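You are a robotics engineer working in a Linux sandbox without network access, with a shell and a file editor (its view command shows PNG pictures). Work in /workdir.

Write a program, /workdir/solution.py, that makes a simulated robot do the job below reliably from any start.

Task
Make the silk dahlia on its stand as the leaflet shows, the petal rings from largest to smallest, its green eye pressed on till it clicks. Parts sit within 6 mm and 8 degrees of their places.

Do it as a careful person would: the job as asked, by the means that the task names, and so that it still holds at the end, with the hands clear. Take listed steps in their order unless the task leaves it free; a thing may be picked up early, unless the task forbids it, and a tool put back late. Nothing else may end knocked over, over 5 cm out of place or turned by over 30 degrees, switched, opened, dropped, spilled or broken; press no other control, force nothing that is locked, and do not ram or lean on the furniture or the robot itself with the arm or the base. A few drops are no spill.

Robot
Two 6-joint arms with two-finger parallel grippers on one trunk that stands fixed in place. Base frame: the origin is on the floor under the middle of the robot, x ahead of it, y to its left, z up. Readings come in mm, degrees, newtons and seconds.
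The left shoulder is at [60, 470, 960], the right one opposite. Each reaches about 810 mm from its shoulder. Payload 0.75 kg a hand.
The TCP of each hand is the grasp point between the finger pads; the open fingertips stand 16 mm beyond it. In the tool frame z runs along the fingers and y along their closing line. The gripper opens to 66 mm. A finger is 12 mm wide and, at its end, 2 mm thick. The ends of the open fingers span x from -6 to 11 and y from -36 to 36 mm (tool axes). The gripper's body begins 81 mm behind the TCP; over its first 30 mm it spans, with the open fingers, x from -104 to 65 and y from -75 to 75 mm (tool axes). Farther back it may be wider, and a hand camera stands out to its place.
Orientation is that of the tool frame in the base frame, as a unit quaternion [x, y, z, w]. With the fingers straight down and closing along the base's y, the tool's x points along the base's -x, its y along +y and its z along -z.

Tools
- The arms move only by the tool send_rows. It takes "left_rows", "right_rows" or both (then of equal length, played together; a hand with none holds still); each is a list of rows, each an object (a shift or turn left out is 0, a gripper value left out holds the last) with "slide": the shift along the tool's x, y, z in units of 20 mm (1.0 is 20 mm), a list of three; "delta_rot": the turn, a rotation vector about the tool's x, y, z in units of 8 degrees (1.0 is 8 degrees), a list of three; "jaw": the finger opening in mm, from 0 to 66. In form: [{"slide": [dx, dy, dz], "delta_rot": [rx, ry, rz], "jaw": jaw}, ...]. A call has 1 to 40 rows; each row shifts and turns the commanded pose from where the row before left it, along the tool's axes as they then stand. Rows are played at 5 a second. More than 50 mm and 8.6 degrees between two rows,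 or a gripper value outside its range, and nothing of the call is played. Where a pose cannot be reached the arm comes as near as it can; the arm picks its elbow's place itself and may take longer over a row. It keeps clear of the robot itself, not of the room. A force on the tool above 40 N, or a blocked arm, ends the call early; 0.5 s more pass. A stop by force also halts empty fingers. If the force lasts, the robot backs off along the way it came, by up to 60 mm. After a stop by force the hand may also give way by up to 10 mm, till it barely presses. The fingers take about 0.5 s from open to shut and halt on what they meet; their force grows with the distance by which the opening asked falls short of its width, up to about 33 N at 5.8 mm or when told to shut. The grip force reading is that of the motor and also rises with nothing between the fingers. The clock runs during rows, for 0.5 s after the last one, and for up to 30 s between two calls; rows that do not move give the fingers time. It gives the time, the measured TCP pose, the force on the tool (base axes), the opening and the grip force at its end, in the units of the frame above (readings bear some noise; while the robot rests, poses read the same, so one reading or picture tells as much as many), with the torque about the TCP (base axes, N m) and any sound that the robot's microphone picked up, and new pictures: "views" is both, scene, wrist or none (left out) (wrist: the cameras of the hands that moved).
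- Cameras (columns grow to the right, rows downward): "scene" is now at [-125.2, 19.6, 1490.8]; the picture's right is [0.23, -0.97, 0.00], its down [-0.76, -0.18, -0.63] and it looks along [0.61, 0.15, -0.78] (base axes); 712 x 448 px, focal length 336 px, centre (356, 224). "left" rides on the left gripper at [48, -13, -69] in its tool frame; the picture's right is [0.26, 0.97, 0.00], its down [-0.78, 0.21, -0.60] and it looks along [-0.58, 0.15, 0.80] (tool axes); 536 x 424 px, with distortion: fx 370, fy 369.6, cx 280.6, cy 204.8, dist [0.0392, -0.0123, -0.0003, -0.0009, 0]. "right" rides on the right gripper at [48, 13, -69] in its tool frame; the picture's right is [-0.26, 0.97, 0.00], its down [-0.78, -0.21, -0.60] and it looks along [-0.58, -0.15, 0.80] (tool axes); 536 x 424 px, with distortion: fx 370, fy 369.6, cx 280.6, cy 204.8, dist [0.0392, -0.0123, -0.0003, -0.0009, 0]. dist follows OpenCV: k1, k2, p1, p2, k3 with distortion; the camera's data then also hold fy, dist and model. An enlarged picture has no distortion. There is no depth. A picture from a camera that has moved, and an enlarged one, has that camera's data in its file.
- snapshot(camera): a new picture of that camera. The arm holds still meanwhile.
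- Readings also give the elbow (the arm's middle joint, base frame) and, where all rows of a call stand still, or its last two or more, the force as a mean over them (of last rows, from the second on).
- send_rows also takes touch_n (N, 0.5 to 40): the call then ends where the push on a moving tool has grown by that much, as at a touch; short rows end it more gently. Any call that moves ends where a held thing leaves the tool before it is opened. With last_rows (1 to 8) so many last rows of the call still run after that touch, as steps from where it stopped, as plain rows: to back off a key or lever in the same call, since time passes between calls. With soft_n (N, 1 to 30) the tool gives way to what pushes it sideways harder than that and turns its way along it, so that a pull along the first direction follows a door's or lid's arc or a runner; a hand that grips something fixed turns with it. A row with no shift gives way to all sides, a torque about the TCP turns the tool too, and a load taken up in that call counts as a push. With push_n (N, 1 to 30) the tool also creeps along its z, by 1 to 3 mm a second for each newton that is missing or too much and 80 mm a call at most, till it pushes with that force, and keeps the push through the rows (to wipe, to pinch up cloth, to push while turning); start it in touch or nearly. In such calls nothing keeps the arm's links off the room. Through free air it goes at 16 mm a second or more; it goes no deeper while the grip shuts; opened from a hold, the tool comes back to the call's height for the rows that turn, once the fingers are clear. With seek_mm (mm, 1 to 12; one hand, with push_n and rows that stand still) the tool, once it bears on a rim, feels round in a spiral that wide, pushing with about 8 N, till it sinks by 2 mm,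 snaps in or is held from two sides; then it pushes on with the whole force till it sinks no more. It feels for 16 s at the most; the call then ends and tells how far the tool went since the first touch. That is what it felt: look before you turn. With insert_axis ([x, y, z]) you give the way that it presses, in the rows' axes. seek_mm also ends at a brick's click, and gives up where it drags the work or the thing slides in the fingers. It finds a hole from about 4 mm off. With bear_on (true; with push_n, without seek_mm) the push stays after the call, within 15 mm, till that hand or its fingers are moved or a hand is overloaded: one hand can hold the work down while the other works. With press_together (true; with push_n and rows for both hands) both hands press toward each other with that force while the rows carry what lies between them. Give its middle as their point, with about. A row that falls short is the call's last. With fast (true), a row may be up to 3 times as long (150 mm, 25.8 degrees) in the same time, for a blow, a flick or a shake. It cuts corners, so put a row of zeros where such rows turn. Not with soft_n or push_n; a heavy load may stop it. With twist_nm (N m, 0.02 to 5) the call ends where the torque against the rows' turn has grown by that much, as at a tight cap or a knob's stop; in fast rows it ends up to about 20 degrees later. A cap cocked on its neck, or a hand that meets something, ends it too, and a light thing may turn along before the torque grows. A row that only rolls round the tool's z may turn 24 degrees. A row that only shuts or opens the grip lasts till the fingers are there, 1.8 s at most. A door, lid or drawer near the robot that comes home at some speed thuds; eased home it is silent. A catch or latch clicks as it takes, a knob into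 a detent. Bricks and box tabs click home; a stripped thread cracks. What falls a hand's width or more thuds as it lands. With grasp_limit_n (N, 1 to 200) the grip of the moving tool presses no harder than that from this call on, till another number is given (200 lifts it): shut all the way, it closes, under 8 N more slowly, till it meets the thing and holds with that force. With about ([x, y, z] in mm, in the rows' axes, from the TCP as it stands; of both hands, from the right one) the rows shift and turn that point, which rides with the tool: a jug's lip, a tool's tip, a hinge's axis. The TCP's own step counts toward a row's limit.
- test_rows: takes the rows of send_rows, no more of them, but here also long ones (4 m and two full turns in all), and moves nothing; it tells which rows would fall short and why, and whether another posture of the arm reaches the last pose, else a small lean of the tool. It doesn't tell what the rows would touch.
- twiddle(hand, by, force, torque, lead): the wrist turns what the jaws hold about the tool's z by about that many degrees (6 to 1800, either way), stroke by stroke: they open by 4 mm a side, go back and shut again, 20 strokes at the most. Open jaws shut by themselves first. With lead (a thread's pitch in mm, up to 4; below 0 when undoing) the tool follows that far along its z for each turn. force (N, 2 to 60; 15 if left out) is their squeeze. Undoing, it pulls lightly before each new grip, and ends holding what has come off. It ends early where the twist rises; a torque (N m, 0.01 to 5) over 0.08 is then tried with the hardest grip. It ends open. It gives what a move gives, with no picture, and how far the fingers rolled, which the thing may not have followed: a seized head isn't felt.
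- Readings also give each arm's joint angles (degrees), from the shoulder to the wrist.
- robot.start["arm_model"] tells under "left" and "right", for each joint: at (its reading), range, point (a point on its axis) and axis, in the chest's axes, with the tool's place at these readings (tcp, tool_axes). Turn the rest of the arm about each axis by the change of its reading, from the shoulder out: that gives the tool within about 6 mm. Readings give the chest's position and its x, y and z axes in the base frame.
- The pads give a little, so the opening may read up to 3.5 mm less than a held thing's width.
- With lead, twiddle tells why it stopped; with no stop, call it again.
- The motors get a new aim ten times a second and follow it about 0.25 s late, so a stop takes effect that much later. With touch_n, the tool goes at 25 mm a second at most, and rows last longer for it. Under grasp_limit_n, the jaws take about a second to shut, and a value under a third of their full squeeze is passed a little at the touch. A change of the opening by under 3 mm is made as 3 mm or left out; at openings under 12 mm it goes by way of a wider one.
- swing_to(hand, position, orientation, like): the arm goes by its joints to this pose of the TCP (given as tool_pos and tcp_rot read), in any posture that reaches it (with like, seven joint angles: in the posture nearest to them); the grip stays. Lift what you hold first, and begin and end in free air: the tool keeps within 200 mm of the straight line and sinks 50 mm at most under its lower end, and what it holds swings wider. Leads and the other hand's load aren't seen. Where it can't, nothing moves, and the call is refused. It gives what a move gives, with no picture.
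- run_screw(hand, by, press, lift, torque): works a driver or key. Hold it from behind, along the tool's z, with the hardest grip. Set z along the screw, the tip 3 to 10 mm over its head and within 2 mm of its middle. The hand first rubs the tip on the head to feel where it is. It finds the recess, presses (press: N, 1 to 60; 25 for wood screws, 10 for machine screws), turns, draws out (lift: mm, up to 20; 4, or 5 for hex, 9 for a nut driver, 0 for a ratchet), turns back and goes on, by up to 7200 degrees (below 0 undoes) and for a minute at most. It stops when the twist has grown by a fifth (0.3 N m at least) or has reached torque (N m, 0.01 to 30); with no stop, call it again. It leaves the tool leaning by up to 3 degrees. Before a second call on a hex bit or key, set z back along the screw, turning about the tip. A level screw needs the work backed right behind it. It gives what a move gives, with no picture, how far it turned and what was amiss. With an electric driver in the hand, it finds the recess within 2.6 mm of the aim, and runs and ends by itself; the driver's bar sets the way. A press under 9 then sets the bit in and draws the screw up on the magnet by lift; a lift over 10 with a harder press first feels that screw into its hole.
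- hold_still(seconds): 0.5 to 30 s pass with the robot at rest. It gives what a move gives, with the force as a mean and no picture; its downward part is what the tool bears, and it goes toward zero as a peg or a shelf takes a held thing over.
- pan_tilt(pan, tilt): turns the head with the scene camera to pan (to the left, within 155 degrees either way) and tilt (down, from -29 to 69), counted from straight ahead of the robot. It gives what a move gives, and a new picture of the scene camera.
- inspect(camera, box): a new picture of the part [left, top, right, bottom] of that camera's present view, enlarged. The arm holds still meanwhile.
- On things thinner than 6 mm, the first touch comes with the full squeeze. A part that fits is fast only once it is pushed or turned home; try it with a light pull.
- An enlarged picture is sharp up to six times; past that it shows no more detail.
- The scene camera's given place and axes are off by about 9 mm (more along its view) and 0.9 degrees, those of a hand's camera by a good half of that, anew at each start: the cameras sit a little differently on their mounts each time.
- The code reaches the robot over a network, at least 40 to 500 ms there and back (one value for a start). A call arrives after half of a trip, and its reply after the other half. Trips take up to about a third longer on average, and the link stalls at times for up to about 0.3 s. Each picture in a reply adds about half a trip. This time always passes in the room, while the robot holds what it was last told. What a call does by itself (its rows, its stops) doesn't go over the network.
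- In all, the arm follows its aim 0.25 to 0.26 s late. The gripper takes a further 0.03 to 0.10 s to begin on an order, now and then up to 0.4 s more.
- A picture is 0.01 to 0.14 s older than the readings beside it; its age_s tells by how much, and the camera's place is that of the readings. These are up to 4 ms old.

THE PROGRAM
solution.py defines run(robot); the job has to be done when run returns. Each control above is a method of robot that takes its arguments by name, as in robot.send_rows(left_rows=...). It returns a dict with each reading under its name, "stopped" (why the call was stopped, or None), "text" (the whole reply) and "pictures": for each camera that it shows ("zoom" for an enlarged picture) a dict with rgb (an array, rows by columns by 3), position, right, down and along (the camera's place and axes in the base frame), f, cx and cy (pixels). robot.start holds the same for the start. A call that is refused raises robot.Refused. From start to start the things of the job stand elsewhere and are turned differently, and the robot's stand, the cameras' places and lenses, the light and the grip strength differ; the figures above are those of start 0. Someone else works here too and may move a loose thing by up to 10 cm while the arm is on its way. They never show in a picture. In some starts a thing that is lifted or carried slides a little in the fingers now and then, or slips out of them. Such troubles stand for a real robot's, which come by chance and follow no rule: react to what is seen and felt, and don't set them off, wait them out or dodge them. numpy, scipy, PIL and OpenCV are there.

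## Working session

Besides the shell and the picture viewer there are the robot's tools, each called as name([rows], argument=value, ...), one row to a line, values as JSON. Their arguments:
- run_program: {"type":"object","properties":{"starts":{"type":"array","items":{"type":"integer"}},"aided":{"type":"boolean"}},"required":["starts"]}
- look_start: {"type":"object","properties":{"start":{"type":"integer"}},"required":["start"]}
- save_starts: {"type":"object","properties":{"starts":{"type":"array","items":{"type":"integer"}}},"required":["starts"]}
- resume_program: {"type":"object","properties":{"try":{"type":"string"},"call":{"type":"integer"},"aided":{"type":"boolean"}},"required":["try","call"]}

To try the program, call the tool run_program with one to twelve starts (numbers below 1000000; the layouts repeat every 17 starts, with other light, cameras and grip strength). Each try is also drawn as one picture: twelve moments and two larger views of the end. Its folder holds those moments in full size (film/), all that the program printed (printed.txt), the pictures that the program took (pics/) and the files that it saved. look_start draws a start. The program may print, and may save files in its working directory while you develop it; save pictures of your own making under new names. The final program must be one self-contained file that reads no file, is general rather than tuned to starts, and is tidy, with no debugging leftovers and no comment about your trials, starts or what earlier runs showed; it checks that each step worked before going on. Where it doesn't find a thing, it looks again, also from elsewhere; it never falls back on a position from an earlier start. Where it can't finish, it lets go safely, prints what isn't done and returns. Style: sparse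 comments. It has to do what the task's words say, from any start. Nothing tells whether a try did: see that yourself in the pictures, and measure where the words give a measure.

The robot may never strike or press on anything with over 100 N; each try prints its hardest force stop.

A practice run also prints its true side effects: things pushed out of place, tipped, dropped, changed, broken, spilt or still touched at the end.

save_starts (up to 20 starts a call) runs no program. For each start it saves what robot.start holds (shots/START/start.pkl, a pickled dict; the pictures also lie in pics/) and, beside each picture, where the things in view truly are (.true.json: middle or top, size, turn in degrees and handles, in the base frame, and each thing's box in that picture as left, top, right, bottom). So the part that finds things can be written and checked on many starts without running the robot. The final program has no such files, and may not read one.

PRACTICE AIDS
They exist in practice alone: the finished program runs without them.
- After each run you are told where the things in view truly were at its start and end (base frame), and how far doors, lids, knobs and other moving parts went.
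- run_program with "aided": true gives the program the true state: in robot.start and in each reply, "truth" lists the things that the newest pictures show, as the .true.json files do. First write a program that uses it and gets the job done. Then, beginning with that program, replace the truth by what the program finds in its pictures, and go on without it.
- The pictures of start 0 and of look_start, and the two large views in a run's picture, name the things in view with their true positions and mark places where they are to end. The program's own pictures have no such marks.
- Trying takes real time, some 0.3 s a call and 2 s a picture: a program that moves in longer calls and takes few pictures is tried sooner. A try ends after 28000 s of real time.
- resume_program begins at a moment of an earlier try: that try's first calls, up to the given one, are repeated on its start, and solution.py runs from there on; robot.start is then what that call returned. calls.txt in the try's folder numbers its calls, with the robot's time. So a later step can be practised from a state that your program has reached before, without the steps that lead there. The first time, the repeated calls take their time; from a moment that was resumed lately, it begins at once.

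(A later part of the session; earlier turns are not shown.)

```bash
cd /workdir && sed -n 1,420p src/g_job.py
```

```text
TRIES = 8
PRESS = 26


class Part:
    """A loose part. Depths count down from the top of its hub; `outside` is the depth of a grip round the whole of it."""

    def __init__(self, name, colour, size, length, face=6.4, rim=0, lean=60, outside=None):
        self.name, self.colour, self.size, self.length, self.face, self.rim = name, colour, size, length, face, rim
        self.leans = np.arange(lean, -1, -3)
        self.outside = outside is not None
        self.depth = outside if self.outside else 6.1 if length < 10 else 7.7
        self.width = size if self.outside else 13
        self.jaw = min(size + 12, 66) if self.outside else 22
        self.place, self.seen_axis, self.leaves = None, None, np.zeros(3)
        self.tried, self.ruled_out, self.too_small = [], [], []

    def doubts(self, place):
        return sum(norm(place - out) < 20 for out in self.ruled_out)

    def grip_point(self, hand):
        return hand.tip - ([2, 0, 1.5] if self.colour in ("leaf", "lime") else [0, 0, 2] if self.outside else [4.6, 0, 0.8])


def leaflet_parts():
    return [Part("first leaf collar", "leaf", 124, 18, face=5.9, lean=65),
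            Part("second leaf collar", "leaf", 124, 18, face=5.9, lean=65),
            Part("calyx", "green", 48, 12, lean=50),
            Part("124 mm ring", "pink", 124, 9, rim=3, lean=44),
            Part("110 mm ring", "pink", 110, 9, rim=11, lean=44),
            Part("96 mm ring", "pink", 96, 9, rim=15, lean=39),
            Part("82 mm ring", "pink", 82, 9, rim=17, lean=33),
            Part("62 mm ring", "pink", 62, 9, rim=19, outside=-11),
            Part("48 mm ring", "cream", 48, 9, rim=15, outside=-8),
            Part("stamen crown", "yellow", 30, 9, face=8.55, rim=5, outside=-1),
            Part("eye", "lime", 16, 14, outside=4.7)]


class Job:
    def __init__(self, robot):
        self.robot = robot
        self.hands = [Hand(robot, name) for name in HANDS]
        self.stem, self.parts = Part("stem", "green", 13, STEM_LENGTH), leaflet_parts()
        self.crown, self.eye = self.parts[-2:]
        self.loose = [self.stem, *self.parts]
        self.head = self.table = self.tabletop = self.stand = self.block = self.tip = self.leaves = self.offered = None
        self.walls, self.tries = [], 0
        self.aligned = self.stem_taken = self.clicked = False

    def other(self, hand):
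        return self.hands[hand is self.hands[0]]

    def seat(self, part):
        """How far below the stem's tip the top of a part belongs."""
        return KNOB - sum(below.length for below in self.parts[:self.parts.index(part) + 1])

    def flower(self):
        """The stand and what is on it as posts: x, y, radius, top."""
        posts = [] if self.stand is None else [(*self.stand[:2], 52, self.stand[2])]
        if self.tip is not None:
            posts.append((*self.tip[:2], 6, self.tip[2] + 5))
            posts += [(*self.tip[:2], part.size / 2 + 2, self.tip[2] - self.seat(part) + part.rim)
                      for part in self.parts if part not in self.loose]
        return posts

    def holder(self, doubt=0):
        """The block that the stem comes in, as posts."""
        posts = [] if self.block is None else [(*self.block[:2], 22, self.block[2])]
        return posts if self.stem.place is None else [*posts, (*self.stem.place[:2], 8 + doubt, self.stem.place[2])]

    def others(self, part):
        """The other loose parts, as posts."""
        return [(*other.place[:2], min(other.size / 2, 50), other.place[2] + other.rim)
                for other in self.parts if other in self.loose and other is not part and other.place is not None]

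    def posts(self):
        return self.walls + self.flower() + self.holder(12 if self.aligned else 45)

    def take_stock(self, table, parts):
        """Give these parts their places, where the map shows them."""
        table.open &= self.tabletop & ~table.covered(self.walls)
        if self.stand is None:
            self.stand = table.stand(np.r_[np.mean(AREA, 1), STAND_TOP], 700)
        table.open &= ~table.covered([(x, y, radius + 5, top + 5) for x, y, radius, top in self.flower()])
        if self.stem in parts:
            self.stem.place = tip = table.standing_stem()
            if self.stem_taken and (tip is None or min(norm((tip - hole)[:2]) for hole in (self.block, self.stand)) > 30):
                self.stem.place = table.lying_stem()
            elif tip is not None and not self.stem_taken:
                self.block = tip - UP * 146
        known = [(*part.place[:2], part.size / 3, part.place[2]) for part in self.parts if part.place is not None]
        table.open &= ~table.covered(known)
        for part, places in table.find([part for part in parts if part is not self.stem], self.holder()).items():
            places = [place for place in places if all(other.place is None or other.colour not in ("leaf", "green")
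                                                       or norm(other.place - place) > 20 for other in self.parts)]
            part.place = min(places, key=part.doubts, default=None)

    def survey(self):
        """Find the things on the table with the head's camera."""
        hand = min(self.hands, key=lambda hand: hand.p[2])
        self.go(hand, hand.parking())
        self.robot.tag = 'survey'
        table = self.table = Table(self.head.tiles())
        self.robot.snapshot(camera='scene'); self.robot.tag = None
        if self.tip is None:
            self.tabletop, self.walls = table.top(), table.leaflet()
            note('leaflet', np.mean(self.walls, 0))
        self.stand = self.stand if self.aligned else None
        old = [part.place for part in self.loose]
        for part in self.loose:
            part.place = None
        self.take_stock(table, [part for part in self.loose if all(hand.load is not part for hand in self.hands)])
        for part, o in zip(self.loose, old):
            if part.place is None or o is not None and norm(o - part.place) > 25: note('SURVEY', part.name, o, part.place)

    def follow_stand(self):
        """Where the head's camera shows the stand elsewhere, a hand's camera decides."""
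        seen = self.table.stand(self.stand, 130)
        if seen is not None and norm(seen - self.stand) > 10:
            what, old = ("stand's hole", self.stand) if self.tip is None else ("stem's tip", self.tip)
            hand = min(self.hands, key=lambda hand: (hand.load is not None, norm(seen - hand.shoulder)))
            self.face(hand, old + seen - self.stand, 220, 40)
            shift = self.sight_level(hand, what, old + seen - self.stand, 45) - old
            note('NOTE stand moved', seen - self.stand, shift)
            if norm(shift) > 7:
                self.stand, self.tip = self.stand + shift, None if self.tip is None else self.tip + shift
                self.survey()

    def search(self, found):
        """Look over the table with the hands' cameras till something is found."""
        for x, y in ((600, 90), (380, 130), (560, 400), (380, 400)):
            for hand in self.hands:
                if found():
                    return
                spot = np.array([x, y * hand.side, TABLE])
                note('NOTE search', spot)
                try:
                    self.face(hand, spot, 340, 35)
                except Trouble:
                    continue
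                missing = [part for part in self.loose if part.place is None and all(h.load is not part for h in self.hands)]
                self.take_stock(Table([hand.look(spot, 400)]), missing)

    def search_flower(self, part):
        """Look for a part that has fallen into the flower; gives the hand to take it out."""
        for hand in self.hands[::1 if self.tries % 2 else -1]:
            part.place = self.tip - UP * (self.seat(part) - 12)
            try:
                part.place, axis = self.locate(hand, part)
            except Trouble:
                continue
            note('NOTE in flower', part.place - self.tip, axis)
            facing = sorted(self.hands, key=lambda hand: angle(axis, hand.shoulder - part.place))
            return facing[self.tries % 3 == 0]
        part.place = None

    def need(self, part):
        """Find a part; gives the hand to take it, the farther one where the nearer doesn't serve."""
        if part.place is None:
            self.survey()
        if part is self.offered and (part.place is None or part.doubts(part.place)):
            hand = self.search_flower(part)
            if hand:
                return hand
        self.search(lambda: part.place is not None)
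        if part.place is None:
            raise Trouble(f"the {part.name} is not to be seen")
        near, far = sorted(self.hands, key=lambda hand: norm(part.place - hand.shoulder))
        serves = self.tries % 4 != 3 and self.can_place(near, part)
        return near if serves or norm((part.place - far.shoulder)[:2]) > 690 else far

    def go(self, hand, q, **options):
        other = self.other(hand)
        if norm(other.q - other.parking()) > 8:
            other.follow(route(other, other.parking(), self.posts() + shadow(hand), other.load_balls()))
        hand.follow(route(hand, q, self.posts(), hand.load_balls()), **options)

    def rate(self, hand, spots, point, R, load=NOTHING):
        """The cost of bringing a point of the tool to each of the spots, for many tool axes."""
        rated = [rate_poses(hand, spot - R @ point, R, self.posts(), load) for spot in spots]
        rolls = np.array([q[:, 5] for q, _ in rated])
        return np.max([cost for _, cost in rated], 0) + np.ptp(rolls, 0) / 20 + np.abs(rolls[0]) / 150

    def stance(self, hand, spots, point, R, extra=0.0, load=NOTHING):
        cost = self.rate(hand, spots, point, R, load) + extra
        if np.isinf(cost.min()):
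            raise Trouble(f"a place is out of the {hand.hand} hand's reach")
        return R[np.argmin(cost)]

    def face(self, hand, target, distance, lean=23, axis=UP):
        """Bring the hand's camera before the target; at a lean of 23 it looks along the axis."""
        point = hand.before_camera(distance)
        R, leans = leanings(axis, np.arange(-12, 64, 5))
        extra = np.abs(leans - lean) / 4 + norm(hand.ik(target - R @ point, R) - hand.q) / 100
        R = self.stance(hand, [target], point, R, extra, OPEN_FINGERS)
        self.go(hand, hand.ik(target - R @ point, R), jaw=None if hand.load else 60, rest=2)

    def sight(self, hand, what, guess, spread, axis=UP):
        """Find a feature of the stem or the stand, first in a wide picture if need be."""
        shape, detail, least, fits = FEATURES[what]
        if spread > 10:
            guess = find_shape(hand.look(guess, spread + 6), guess, [axis], shape, detail, spread, fits)[0]
        view = hand.look(guess, 9)
        point, _, share = find_shape(view, guess, [axis], shape, detail, min(spread, 10), fits)
        if share < 0.8: note('   sight', what, point, 'share %.2f' % share)
        if share < least - 0.15 * (hand.load is self.stem):
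            raise Trouble(f"the {what} is not where it was expected")
        return view, point

    def sight_level(self, hand, what, guess, spread):
        """A feature's place from one view, where its height is known."""
        view, point = self.sight(hand, what, guess, spread)
        return view.on_plane(view.project(point), guess)

    def measure(self, hand, what, guess, spread, distance=140):
        """A feature's place from two views."""
        rays = []
        for lean in (48, 20):
            self.face(hand, guess, distance, lean)
            view, guess = self.sight(hand, what, guess, spread)
            rays.append((view.eye, guess - view.eye))
            spread = 6
        return crossing(rays)[0] if angle(rays[0][1], rays[1][1]) > 12 else guess

    def outline(self, hand, part):
        """The top and axis of the crown or the stem, however it lies, from its outline in slanting views."""
        planes = []
        for way in unit(UP + heading(hand.q[0] + np.array([180, 300, 60, 120, 240, 0]))):
            if len(planes) < 3:
                try:
                    self.face(hand, part.place, 160 + part.length / 2, axis=way)
                except Trouble:
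                    continue
                found = outline_planes(hand.look(part.place, 50 + part.length / 2), part.colour, part.place)
                planes += [found] * (len(found) > 5)
        top, axis, off = fit_outline(np.vstack(planes), PROFILES[part.colour], part.place) if len(planes) > 1 else (0, 0, np.inf)
        note('outline', len(planes), top, axis, 'off %.2f' % off)
        if off > 0.4 + part.length / 100:
            part.ruled_out.append(part.place)
            raise Trouble(f"the {part.name} is not where it was seen")
        return top, axis

    def calibrate(self, hand):
        """Learn the arm's and its camera's errors by looking at one hub from many postures."""
        hand.forget()
        self.need(self.stem)
        near = sorted((part for part in self.parts[2:9] if part.place is not None),
                      key=lambda part: abs(norm(part.place[:2] - hand.shoulder[:2]) - 470))
        if not near:
            raise Trouble("no petal ring is to be seen")
        part = near[self.tries % min(len(near), 3)]
        spot, biases, misses = part.place, [], 0
        for q in viewing_poses(hand, spot, self.posts(), 11):
            self.go(hand, q, jaw=60, rest=3)
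            poses, mark = self.hub(hand, part, spot, UP, 35 if hand.sightings else 55 + 5 * self.tries, 45)
            biases.append(hand.view.bias)
            misses = 0 if mark > 0.6 else misses + 1
            if misses == 3:
                break
            if not misses:
                spot, scatter = hand.fit_errors(poses[0][0])
        note('calibrated', hand.hand, part.name, len(hand.sightings), hand.zero, 'scatter %.2f' % scatter if hand.sightings else '')
        if len(hand.sightings) < 8 or scatter > 1.0:
            raise Trouble(f"the {part.name} did not serve to calibrate the {hand.hand} arm")
        hand.bias = np.median(biases, 0)
        self.go(hand, PARK + [0, 0, 0, 0, -15, 0])
        hand.find_fingertips()

    def align(self):
        """Both arms see the stand's hole; their distances to it tell what their waists are off by."""
        self.search(lambda: self.stand is not None)
        if self.stand is None:
            raise Trouble("the stand is not to be seen")
        seen = [self.measure(hand, "stand's hole", self.stand, 48 + 4 * self.tries) for hand in self.hands]
        if norm(self.measure(self.hands[0], "stand's hole", seen[0], 6) - seen[0]) > 4:
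            raise Trouble("the stand has moved")
        ways = np.array([np.cross(UP, point - hand.shoulder)[:2] for point, hand in zip(seen, self.hands)])
        turns = np.degrees(np.linalg.solve((ways * [[1], [-1]]).T, (seen[1] - seen[0])[:2]))
        note('waists', turns, seen[0][2], seen[1][2])
        if np.abs(turns).max() > 4.5 or max(abs(point[2] - STAND_TOP) for point in seen) > 12:
            raise Trouble("the arms disagree about the stand")
        for hand, by, point in zip(self.hands, turns, seen):
            hand.correct(hand.zero + [by, 0, 0, 0, 0, 0], UP * (STAND_TOP - point[2]))
        hole = np.r_[seen[1][:2] + ways[1] * np.radians(turns[1]), STAND_TOP]
        self.head.correct(self.stand, hole)
        self.stand, self.aligned = hole, True
        self.survey()

    def take_stem(self, hand):
        tip = self.stem.place
        self.face(hand, tip, 150, (50, 35, 62)[self.tries % 3])
        tip = self.sight_level(hand, "stem's tip", tip, 30 + 5 * self.tries)
        self.block, self.stem.place = tip - UP * 146, None
        point = hand.tip - [0, 0, 3]
        R = self.stance(hand, [tip - UP * 22, tip + UP * 40], point, leanings(UP, [44])[0])
        self.stem.place = tip
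        self.go(hand, hand.ik(tip + UP * 23 - R @ point, R), jaw=60, rest=2)
        tip = self.sight_level(hand, "stem's tip", tip, 16)
        grip = tip - UP * 22
        hand.move(grip + UP * 16 - R @ point, R, 10, jaw=24)
        hand.lower(grip, point, [10, 6, 3, 1, 0, 0])
        note('stem', hand.at(point) - grip)
        self.lift_stem(hand, tip, UP)

    def take_lying_stem(self, hand):
        tip, axis = self.outline(hand, self.stem)
        tip[2] = max(tip[2], TABLE + 2.5)
        grip, point = tip - axis * 24, hand.tip - [0, 0, 1]
        R, leans = leanings(axis, range(52, 69, 4))
        R = self.stance(hand, [grip, grip + UP * 40], point, R, 60 * np.abs(R[:, 2, 1]) + np.abs(leans - 60) / 2)
        self.go(hand, hand.ik(grip + UP * 45 - R @ point, R), jaw=30)
        hand.move(grip + UP * 20 - R @ point, R, 8)
        short = hand.reach_for(grip - UP * 2, point, 12, -UP)
        note('lying stem', short, hand.force, 'lean', angle(-R[:, 2], axis))
        hand.unload()
        self.lift_stem(hand, tip, axis)

    def lift_stem(self, hand, tip, axis):
        hand.grip(0, grasp_limit_n=200)
        hand.load, self.stem.place, self.stem_taken = self.stem, None, True
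        hand.held = (tip - hand.p) @ hand.R, unit(axis @ hand.R * [1, 0, 1])
        self.stem_in_hand(hand)
        hand.move(hand.p + UP * 55, step=8, rest=2)

    def stem_in_hand(self, hand):
        tip, axis = hand.held
        if not 2 < hand.width < 7:
            raise Trouble("the stem is not in the fingers")
        tip = hand.R.T @ (self.sight(hand, "stem's tip", hand.at(tip), 9, hand.R @ axis)[1] - hand.p)
        note('stem in hand', tip, hand.width)
        hand.held = tip, axis
        return tip - axis * STEM_LENGTH

    def find_foot(self, hand):
        """The fingers hide the stem's foot from their own camera, so the other hand looks at it from two sides."""
        other, posts = self.other(hand), self.posts() + shadow(hand)
        point, R = other.before_camera(280), leanings(UP, range(55, 81, 5))[0]
        q, cost = rate_poses(other, self.stand + UP * 25 - R @ point, R, posts, OPEN_FINGERS)
        sights = unit(across(R @ (point - other.seat[0]), UP))
        skew = 10 / (1.02 - (sights @ sights.T) ** 2)
        tip, axis = hand.held
        low, rods = hand.at(tip - axis * (STEM_LENGTH - 25)), {}
        for _ in range(7):
            costs = cost + (skew[min(rods)] if rods else (cost + skew).min(1) + norm(q - other.q) / 200)
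            k = np.argmin(costs)
            if len(rods) == 2 or np.isinf(costs[k]):
                break
            other.follow(route(other, q[k], posts, OPEN_FINGERS), jaw=60, rest=2)
            try:
                spot = self.sight_level(other, "stand's hole", self.stand, 12) + low - self.stand
                rods[k] = find_rod(other.look(spot, 32), spot)
            except Trouble as trouble:
                note('NOTE', trouble)
            cost[sights @ sights[k] > 0.99] = np.inf
        if len(rods) < 2:
            raise Trouble("the stem's foot is not to be seen over the stand's hole")
        offsets, sides = zip(*rods.values())
        shift = np.linalg.lstsq(sides, offsets, rcond=None)[0]
        note('foot', shift, 'angle %.0f' % angle(*sides))
        hand.held = tip, unit((hand.at(tip) - low - shift) @ hand.R)
        return tip - hand.held[1] * STEM_LENGTH

    def plant_stem(self, hand):
        axis, end = hand.held[1], self.stem_in_hand(hand)
        R = self.stance(hand, [self.stand + UP * 40, self.stand - UP * 35], end, leanings(UP, [lean_of(axis)])[0])
        R = turn_onto(R @ axis, UP) @ R
        self.go(hand, hand.ik(self.stand + UP * 35 - R @ end, R), rest=2)
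        for _ in range(8):
            guess, end = self.stem_in_hand(hand), self.find_foot(hand)
            R = turn_onto(hand.R @ hand.held[1], UP) @ hand.R
            hand.move(self.stand + UP * 18 - R @ end, R, 6)
            if norm(end - guess) < 3:
                hand.lower(self.stand, end, [13, 9, 6, 4])
                hand.hover(self.stand, end, 3, 0.7)
                if hand.sink(self.stand, end, 4):
                    hand.lower(self.stand, end, [-9, -15, -21, -26, -30], within=0.9)
                note('planted', hand.at(end) - self.stand, hand.force)
                if (hand.at(end) - self.stand)[2] < -22:
                    break
                note('MISS')
                hand.move(hand.p + UP * (self.stand[2] + 20 - hand.at(end)[2]), step=8)
        else:
            raise Trouble("the stem doesn't go into the stand")
        hand.release(60)
        self.tip = self.stand + UP * TIP_HEIGHT
        hand.move(hand.p + UP * 45)

    def set_stem(self):
        hand = max(self.hands, key=lambda hand: hand.load is self.stem)
        if self.tip is None:
            if hand.load is None:
                hand = self.need(self.stem)
                (self.take_stem if self.stem.place[2] > STAND_TOP else self.take_lying_stem)(hand)
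            self.plant_stem(hand)
        other = self.other(hand)
        tip = self.measure(hand, "stem's tip", self.tip, 10, 130)
        note('tip', tip - self.stand)
        if abs(tip[2] - self.stand[2] - TIP_HEIGHT) > 4:
            raise Trouble("the stem is not down in the stand")
        other.correct(other.zero, tip - self.measure(other, "stem's tip", tip, 9, 130))
        self.tip = tip
        self.loose.remove(self.stem)

    def hub(self, hand, part, spot, axis, spread, tilt):
        """Two poses (top, axis) of a part that one picture leaves open, and a mark up to 1."""
        if part is self.eye:
            return self.eye_pose(hand, spot, axis, spread, tilt)
        if spread > 6:
            stem = [] if self.tip is None else [(*self.tip[:2], 6, self.tip[2])]
            poses, _ = find_bore(hand.look(spot, spread + 8), spot, axis, 3.0, part.face, spread, tilt, stem)
            spot, axis, tilt = *poses[0], 14
        return find_bore(hand.look(spot, 10), spot, axis, 3.0, part.face, 6, tilt)

    def eye_pose(self, hand, top, axis, spread, tilt):
        middle = top - 7 * axis
        if spread > 6:
            middle = find_eye(hand.look(middle, spread + 10), middle, [axis], spread, 20)[0]
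        view = hand.look(middle, 15)
```

```bash
cd /workdir && sed -n 420,830p src/g_job.py
```

```text
        view = hand.look(middle, 15)
        axes = axes_round(axis, 14) if tilt < 30 else [UP, *circle(0, UP, 1, 12)]
        middle, axis, share = find_eye(view, middle, axes, 6, 10)
        if tilt >= 30 and abs(axis[2]) > 0.7:
            up = axis * np.sign(axis[2])
            axis = -up if find_bore(view, middle + 7 * up, up, 2.7, 7.4, 5, 14)[1] > 0.6 else up
            middle, axis, share = find_eye(view, middle, [axis], 4, 10)
        return [(middle + 7 * axis, axis)] * 2, share

    def locate(self, hand, part):
        """The top and axis of a loose part, from two views that agree."""
        spot, found, ways = part.place, [], [UP, *unit(UP + circle(0, UP, 0.53, 6))]
        while ways:
            try:
                self.face(hand, spot, 150 if found else 180, axis=ways.pop(0))
            except Trouble:
                continue
            poses, mark = self.hub(hand, part, spot, UP, 12 if found else 40, 56)
            note('   view', poses[0][0] - part.place, 'tilt %.0f %.0f mark %.2f' % (angle(poses[0][1], UP), angle(poses[1][1], UP), mark))
            if mark < 0.5:
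                continue
            sight = unit(hand.view.eye - poses[0][0])
            for (top, axis), (earlier, earlier_sight) in sorted(((a, b) for a in poses for b in found),
                                                                key=lambda pair: angle(pair[0][1], pair[1][0][1])):
                if angle(sight, earlier_sight) > 12 and angle(axis, earlier[1]) < 9 and norm(top - earlier[0]) < 6:
                    axis = unit(axis + earlier[1])
                    return top, UP * np.sign(axis[2]) if abs(axis[2]) > 0.997 else axis
            found += [(pose, sight) for pose in poses]
            spot = poses[0][0] - (7 * (poses[0][1] - UP) if part is self.eye else 0)
            ways.sort(key=lambda way: min(angle(way, pose[1]) for pose in poses) + norm(way - heading(hand.q[0] + 180)) * 10)
        part.ruled_out.append(part.place)
        raise Trouble(f"the {part.name} is not where it was seen")

    def over_stem(self, part):
        return [self.tip + UP * (part.length - part.depth + height) for height in (40, -12)]

    def placing_costs(self, hand, part):
        R, leans = leanings(UP, part.leans)
        return R, self.rate(hand, self.over_stem(part), part.grip_point(hand), R) + np.abs(leans - min(40, leans[0] - 5)) / 6

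    def can_place(self, hand, part):
        return part is self.stem or np.isfinite(self.placing_costs(hand, part)[1].min())

    def sight_tip(self, hand):
        self.tip = self.sight_level(hand, "stem's tip", self.tip, 25 if self.tries > 1 else 9)

    def find_tip(self, hand, part):
        """Measure the stem's tip from the posture in which the part is to go on."""
        R, costs = self.placing_costs(hand, part)
        R = R[np.argmin(costs)]
        self.go(hand, hand.ik(self.over_stem(part)[0] - R @ part.grip_point(hand), R), jaw=60, rest=2)
        self.sight_tip(hand)

    def askew(self, leaves):
        """The cost of leaves that don't point like those on the stem, as the leaflet has them."""
        off = 0.0 if self.leaves is None else 90 - np.abs(angle(leaves, self.leaves) - 90)
        return np.where(off > 7, np.inf if self.tries < 3 else off, off ** 2 / 12)

    def choose_grasp(self, hand, part, grip, axis, way):
        """Tool axes from which the part can be both taken and put on, else just taken, to be set down better."""
        point, R = part.grip_point(hand), leanings(axis, part.leans)[0]
        placing, costs = self.placing_costs(hand, part)
        costs = costs.reshape(len(part.leans), 1, -1)
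        if part.colour == "leaf":
            part.leaves = find_leaves(hand.look(grip, 55), grip + axis * part.depth, axis)
            held = (part.leaves @ R).reshape(len(part.leans), -1, 3)
            costs = costs + self.askew(np.einsum("lpij,lgj->lgpi", placing.reshape(len(held), -1, 3, 3), held))
        costs = np.broadcast_to(np.minimum(costs.min(2), 55), (len(costs), len(R) // len(costs))).ravel()
        if part in (self.crown, self.eye):
            turning = leanings(axis, [-138, -135, -100, -90, 90, 100, 135, 138])[0]
            R, costs = np.vstack([R, turning]), np.r_[costs, np.full(len(turning), 60)]
        fingers = grip + np.einsum("nij,kj->nki", R, finger_cloud(part.jaw) + hand.tip - point)
        gap = np.minimum(gap_to(fingers, self.posts() + self.others(part)), fingers[..., 2] - TABLE + 9).min(1)
        costs = costs + (np.maximum(12 - gap, 0) / 3) ** 2
        if part is self.eye or axis[2] < 0.5:
            costs = costs + np.maximum(grip[2] - 6 - fingers[..., 2].min(1), 0) ** 2
        for closing in part.tried:
            costs = costs + 8 * np.abs(R[:, :, 1] @ closing) ** 8
        R = self.stance(hand, [grip, grip - way * 40], point, R, costs)
        part.tried.append(R[:, 1])
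        return R

    def grasp(self, hand, part, top, axis):
        """Close the fingers on a part; gives the way they came."""
        depth = part.depth if axis[2] > -0.5 else part.length - part.depth
        way = -UP if part is self.eye else -axis
        point, grip = part.grip_point(hand), top - axis * depth
        R = self.choose_grasp(hand, part, grip, axis, way)
        clear = part.rim + part.depth + 7 if part.outside else part.depth + 5
        self.go(hand, hand.ik(grip - way * (clear + 35) - R @ point, R), jaw=part.jaw)
        hand.move(grip - way * (clear + 10) - R @ point, R, 8, rest=2)
        poses, mark = self.hub(hand, part, top, axis, 6, 14)
        if mark < 0.4:
            raise Trouble(f"the {part.name} has moved")
        grip = poses[0][0] - (poses[0][1] if part is self.eye else axis) * depth
        for _ in range(3):
            short = hand.reach_for(grip, point, clear, way)
            note('at', hand.R.T @ (hand.at(point) - grip), 'up %.1f' % short, hand.force, 'tilt %.0f' % angle(axis, UP), 'lean %.0f' % angle(-R[:, 2], axis))
            if short > -2 or not part.outside:
                break
            hand.move(grip - way * (clear + 10) - R @ point, R, 8)
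        if short > 3:
            raise Trouble(f"the fingers don't get at the {part.name}")
        hand.unload()
        hand.grip(0, grasp_limit_n=200 if part is self.eye else 10 if part.outside else 15)
        hand.load, hand.held = part, (hand.R.T @ (grip + axis * depth - hand.p), hand.R.T @ axis)
        part.place, part.seen_axis, part.leaves = None, None, part.leaves @ hand.R
        self.in_hand(hand)
        if not self.well_held(hand):
            hand.release(part.jaw)
            raise Trouble(f"the grip on the {part.name} is poor")
        return way

    def turn_crown(self, hand, top, axis):
        """Take a crown that has tumbled from above, and set it down nearer to upright."""
        crown, point, grip = self.crown, self.crown.grip_point(hand), top - axis
        R = self.choose_grasp(hand, crown, grip, axis, -UP)
        self.go(hand, hand.ik(grip + UP * 50 - R @ point, R), jaw=crown.jaw)
        hand.move(grip + UP * 28 - R @ point, R, 8)
        hand.reach_for(grip, point, 18, -UP)
        note('turn crown', hand.at(point) - grip, 'lean %.0f' % lean_of(axis @ R))
        hand.unload()
        hand.grip(0, grasp_limit_n=15)
        hand.load, hand.held, crown.place = crown, ((top - hand.p) @ hand.R, axis @ hand.R), None
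        if hand.width < 10:
            raise Trouble("the stamen crown is not in the fingers")
        self.back_off(hand)
        crown.place = self.set_down(hand)
        self.back_off(hand)

    def well_held(self, hand):
        """The pads have to cover enough of a hub or the eye, but not reach down to where the stamens will be."""
        part, (top, axis) = hand.load, hand.held
        if part.outside and part is not self.eye or abs(lean_of(axis)) > 75:
            return True
        covered, reached = hand.tip[2] - top[2], (top - hand.tip + [5, 0, 0]) @ axis
        note('   covered %.1f reached %.1f' % (covered, reached))
        return covered > 2.8 - self.tries / 2 and (reached < 10 + self.tries / 2 if part is self.eye else reached > 5.3 - self.tries / 2)

    def pick(self, hand, part):
        for _ in range(4 * (part is self.crown and part.place[2] < STAND_TOP)):
            top, axis = self.outline(hand, part)
            self.offered, part.place = None, top
            if axis[2] > 0.55:
                break
            self.turn_crown(hand, top, axis)
        top, axis = self.locate(hand, part)
        if top[2] < STAND_TOP:
            self.offered = None
        if not self.offered and part.colour == "pink" and part.size > 62 and petal_span(hand.look(top, 80), top, axis) < 0.86 * part.size:
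            part.too_small.append(part.place)
            raise Trouble(f"a smaller ring lies where the {part.name} was expected")
        way = self.grasp(hand, part, top, axis)
        hand.move(hand.p + unit(UP - way) * 28, step=8, rest=2)
        self.in_hand(hand)

    def in_hand(self, hand):
        """Measure how the part sits in the fingers; gives the lower end of its bore, and its axis."""
        part, (top, axis) = hand.load, hand.held
        if hand.width < 0.6 * part.width:
            raise Trouble(f"the {part.name} is not in the fingers")
        poses, mark = self.hub(hand, part, hand.at(top), hand.R @ axis, 6, 28)
        if mark < 0.4:
            poses, mark = self.hub(hand, part, hand.at(top), hand.R @ axis, 16, 28 if part is self.eye else 56)
        if mark < 0.4:
            raise Trouble(f"the {part.name} sits badly in the fingers")
        seen, seen_axis = min(poses, key=lambda pose: angle(pose[1], hand.R @ axis))
        sight, square = unit(seen - hand.view.eye) @ hand.R, part is self.eye or not part.outside
        seen_axis, earlier = seen_axis @ hand.R, part.seen_axis
        held = (seen - hand.p) @ hand.R, likely_axis(seen_axis, sight, axis, 0.015 if part is self.eye else 0.006, square)
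        if part is self.eye:
            likely = unit(seen_axis + earlier) if earlier is not None and angle(seen_axis, earlier) < 3 else held[1]
            held, part.seen_axis = (held[0] + 5 * (likely - seen_axis), likely), seen_axis
        note('in hand', held[0], 'moved %.1f turned %.1f' % (norm(held[0] - top), angle(held[1], axis)), 'lean %.1f side %.1f' % (lean_of(held[1]), np.degrees(held[1][1])), 'seen %.1f %.1f' % (lean_of(seen_axis), np.degrees(seen_axis[1])), 'mark %.2f' % mark, hand.width)
        hand.held = held
        return held[0] - held[1] * part.length, held[1]

    def bring_over(self, hand, part):
        """Carry the held part to just above the stem's tip; gives the lower end of its bore."""
        for tilt in (3.5, 4, 5, 6) if part is self.eye else (6, 6, 6):
            top, axis = hand.held
            end = top - axis * part.length
            R = leanings(UP, [lean_of(axis)])[0]
            R = R @ turn_onto(axis, R[0].T @ UP)
            extra = self.askew(R @ part.leaves) if part.colour == "leaf" else 0.0
            R = self.stance(hand, [self.tip + UP * 40, self.tip - UP * 12], end, R, extra)
            self.go(hand, hand.ik(self.tip + UP * 40 - R @ end, R), rest=2)
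            end, now = self.in_hand(hand)
            if angle(now, axis) < 8:
                R = turn_onto(R @ now, UP) @ R
                hand.move(self.tip + UP * 22 - R @ end, R, 6)
                hand.lower(self.tip, end, [15, 10, 7, 5])
                end, now = self.in_hand(hand)
                if angle(hand.R @ now, UP) < tilt:
                    hand.hover(self.tip, end, 3.5, 0.5)
                    return end
        raise Trouble(f"the {part.name} doesn't keep still in the fingers")

    def slide_on(self, hand, part, end):
        """Lower the part along the stem, and let it go once the tip shows through it."""
        if not hand.sink(self.tip, end, 3):
            return False
        deep = part.length + (1 if part is self.crown else 4) if part.outside else min(45, self.seat(part) + part.length - 8)
        hand.lower(self.tip, end, np.linspace(-5, -deep, int(deep / 7) + 2)[1:])
        through = hand.sink(self.tip, end, part.length + 1)
        share = find_shape(hand.look(self.tip, 9), self.tip, [UP], tip_lines, 0.14, 6, is_green)[2]
        note('down', hand.at(end) - self.tip, hand.force, 'share %.2f' % share)
        return through and share > 0.55

    def press_on(self, hand, part, end):
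        """Push the eye till it clicks; False if it lands beside the tip. If it jams, it is left on the tip."""
        hand.heard_click = False
        try:
            hand.sink(self.tip, end, 1.5)
            for _ in range(25):
                depth = (self.tip - hand.at(end))[2]
                if hand.heard_click or hand.force[2] > (PRESS if depth > 3 else 14):
                    break
                hand.creep(self.tip - UP * (depth + 3), end, within=0.8 if depth > 2.5 else 5)
        finally:
            self.clicked = hand.heard_click
        note('pressed', hand.at(end) - self.tip, hand.force)
        if depth > 5 and not self.clicked:
            hand.move(hand.p + UP * (depth - 5))
        return self.clicked or depth > 3.5

    def press_again(self):
        """Take a new grip on the eye where it sits on the tip."""
        hand = min(self.hands, key=lambda hand: self.placing_costs(hand, self.eye)[1].min())
        self.eye.place = self.tip + UP * 9
        self.grasp(hand, self.eye, self.locate(hand, self.eye)[0], UP)
        end = self.in_hand(hand)[0]
        self.tip = np.r_[hand.at(end)[:2], self.tip[2]]
        self.press_on(hand, self.eye, end)
        self.let_go(hand, end)

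    def is_on(self, part):
        """Whether the part's top shows on the stem at the height where it belongs."""
        def hub_lines(view, top, axis):
            return np.vstack([circle_lines(top, axis, radius, 96) for radius in (3, part.face)])

        axis = unit(self.tip - self.stand + UP * 17)
        top = self.tip - axis * (-4 if part is self.eye else self.seat(part))
        for hand in sorted(self.hands, key=lambda hand: norm(hand.p - top)) * 2:
            self.face(hand, top, 170, 55)
            if part is self.eye:
                poses, share = self.eye_pose(hand, top, UP, 6, 14)
                seen = poses[0][0]
            else:
                seen, _, share = find_shape(hand.look(top, 18), top, [UP], hub_lines, 0.4, 12, tilt=1)
            seen, miss = crossing([(hand.view.eye, seen - hand.view.eye), (top, axis)])
            note('top', part.name, 'dz %.1f miss %.1f share %.2f' % (seen[2] - top[2], miss, share))
            near = miss < 4 and -8 < seen[2] - top[2] < 14 if part is self.eye else miss < 2 and -part.length / 2 < seen[2] - top[2] < 7
            if share > (0.6 if part.outside else 0.42) and near:
                if part is self.parts[0]:
                    self.leaves = find_leaves(hand.look(top, 55), top, UP)
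                return True
            if part is not self.eye:
                with contextlib.suppress(Trouble):
                    self.face(hand, self.tip, 130)
                    self.sight_tip(hand)
        return False

    def put_on(self, part):
        if not (part is self.offered and self.is_on(part)):
            self.thread(self.need(part), part)
        elif part is self.eye and not self.clicked:
            self.press_again()
        if part is self.eye and not self.clicked:
            raise Trouble("the eye has not clicked")
        if not self.is_on(part):
            raise Trouble(f"the {part.name} is not seen in its place")
        self.loose.remove(part)
        self.offered = None

    def thread(self, hand, part):
        direct = self.can_place(hand, part) and part.place[2] < STAND_TOP
        if direct:
            self.find_tip(hand, part)
        self.pick(hand, part)
        if not (direct and -20 < lean_of(hand.held[1]) < 75):
            raise Trouble(f"the {part.name} has to be taken anew")
        self.offered = part
        for _ in range(4):
            end = self.bring_over(hand, part)
            if (self.press_on if part is self.eye else self.slide_on)(hand, part, end):
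                break
            note('MISS', hand.at(end) - self.tip, hand.force)
            hand.look(hand.at(hand.held[0]), 12)
            hand.move(hand.p + UP * (self.tip[2] + 25 - hand.at(end)[2]), step=8)
            self.face(self.other(hand), self.tip, 130)
            self.sight_tip(self.other(hand))
        else:
            raise Trouble(f"the {part.name} doesn't go on the stem")
        self.let_go(hand, end)

    def let_go(self, hand, end):
        """Open only a little, so that no finger catches in the petals, and rise over the tip."""
        part = hand.load
        hand.release(max(hand.width, part.width) + (4 if part is self.eye else 6))
        if part is self.eye:
            hand.move(hand.p + UP * 14 - unit(across(hand.R[:, 0], UP)) * 14, step=5)
        hand.move(hand.p + UP * (self.tip[2] + 30 - hand.at(end)[2]), step=12)

    def resting_pose(self, hand, middle):
        """A free spot for the middle of the held part and tool axes that set it near upright; the stem is laid flat."""
        part, (top, axis) = hand.load, hand.held
        R = leanings(UP, np.arange(-80, 81, 2))[0][::3]
        rim = np.vstack([circle(top + axis * part.rim, axis, part.size / 2), circle(top - axis * part.length, axis, 8)])
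        lifts = UP * -((rim - middle) @ R[:, 2].T).min(0)[:, None]
        tilts = np.abs(angle(R @ axis, UP) - 90 * (part is self.stem))
        hands = [hand] if self.can_place(hand, part) else self.hands
        best = np.inf, None, None
        for rank, spot in enumerate(self.table.free_spots(hands, max(part.size, part.length) / 2, self.others(part), self.posts())):
            if rank / 2 > best[0]:
                break
            outward = (R @ axis) @ unit(across(spot - hand.shoulder, UP))
            cost = self.rate(hand, [spot + lifts, spot + lifts + UP * 40], middle, R)
            cost += tilts / 2 + 30 * np.maximum(outward + 0.2, 0) + rank / 2
            if cost.min() < best[0]:
                best = cost.min(), spot + lifts[np.argmin(cost)], R[np.argmin(cost)]
        if np.isinf(best[0]):
            raise Trouble(f"there is no room to put the {part.name} down")
        return best[1:]

    def set_down(self, hand):
        middle = hand.held[0] - hand.held[1] * hand.load.length / 2
        spot, R = self.resting_pose(hand, middle)
        note('set down', hand.load.name, spot, 'tilt %.0f' % angle(R @ hand.held[1], UP))
        self.go(hand, hand.ik(spot + UP * 45 - R @ middle, R))
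        hand.move(spot + UP * 15 - R @ middle, R, 8)
        hand.lower(spot, middle, [10, 6, 3, 1, 0, -1, -2])
        hand.release(min(hand.width + 14, 66))
        self.offered = None
        return spot

    def back_off(self, hand):
        """Go straight up, over the stem's tip if that is near."""
        fingers = hand.at(hand.tip)
        near = self.tip is not None and norm((fingers - self.tip)[:2]) < 70
        try:
            hand.rise(np.clip(self.tip[2] + 40 - fingers[2], 35, 90) if near else 35)
        except Trouble:
            hand.move(hand.p - heading(hand.q[0]) * 40, step=10)

    def come_free(self, hand):
        """Back off; fingers that are empty, or have shut on the stem or the fixed eye, open first."""
        hand.grip(None)
        at_stem = self.tip is not None and norm((hand.at(hand.tip) - self.tip)[:2]) < 25
        if hand.width < (7 if at_stem else 2) or hand.load is self.eye and self.clicked:
            hand.load = None
        if not hand.load:
            hand.grip(max(hand.width, 22))
        self.back_off(hand)

    def recover(self):
        for hand in self.hands:
            self.come_free(hand)
            if hand.load and hand.load is not self.stem:
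                self.set_down(hand)
                self.back_off(hand)
        self.survey()
        if self.aligned:
            self.follow_stand()

    def attempt(self, step, *args):
        print('==', step.__name__, [getattr(a, 'name', None) or a.hand for a in args])
        for self.tries in range(TRIES):
            try:
                if self.tries:
                    self.recover()
                return step(*args)
            except (Trouble, self.robot.Refused) as trouble:
                reason = trouble
                note('TROUBLE', trouble)
        raise Trouble(reason)

    def work(self):
        for hand in self.hands:
            hand.swing(PARK)
        self.head = Head(self.robot)
        self.survey()
        for hand in self.hands:
            self.attempt(self.calibrate, hand)
        self.attempt(self.align)
        self.attempt(self.set_stem)
        for part in self.parts:
            self.attempt(self.put_on, part)

    def leave(self):
        """Put down whatever is still held, and take the hands away."""
        for hand in sorted(self.hands, key=lambda hand: hand.load is None):
            try:
                self.come_free(hand)
                if hand.load:
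                    self.set_down(hand)
                    self.back_off(hand)
                hand.follow(route(hand, PARK, self.posts(), hand.load_balls()))
            except (Trouble, self.robot.Refused) as trouble:
                print(f"The {hand.hand} hand could not be put away: {trouble}")


def run(robot):
    job = Job(robot)
    try:
        job.work()
    except (Trouble, robot.Refused) as trouble:
        print(f"Stopped, as {trouble}. Not in place: {', '.join(part.name for part in job.loose)}.")
    finally:
        job.leave()
```

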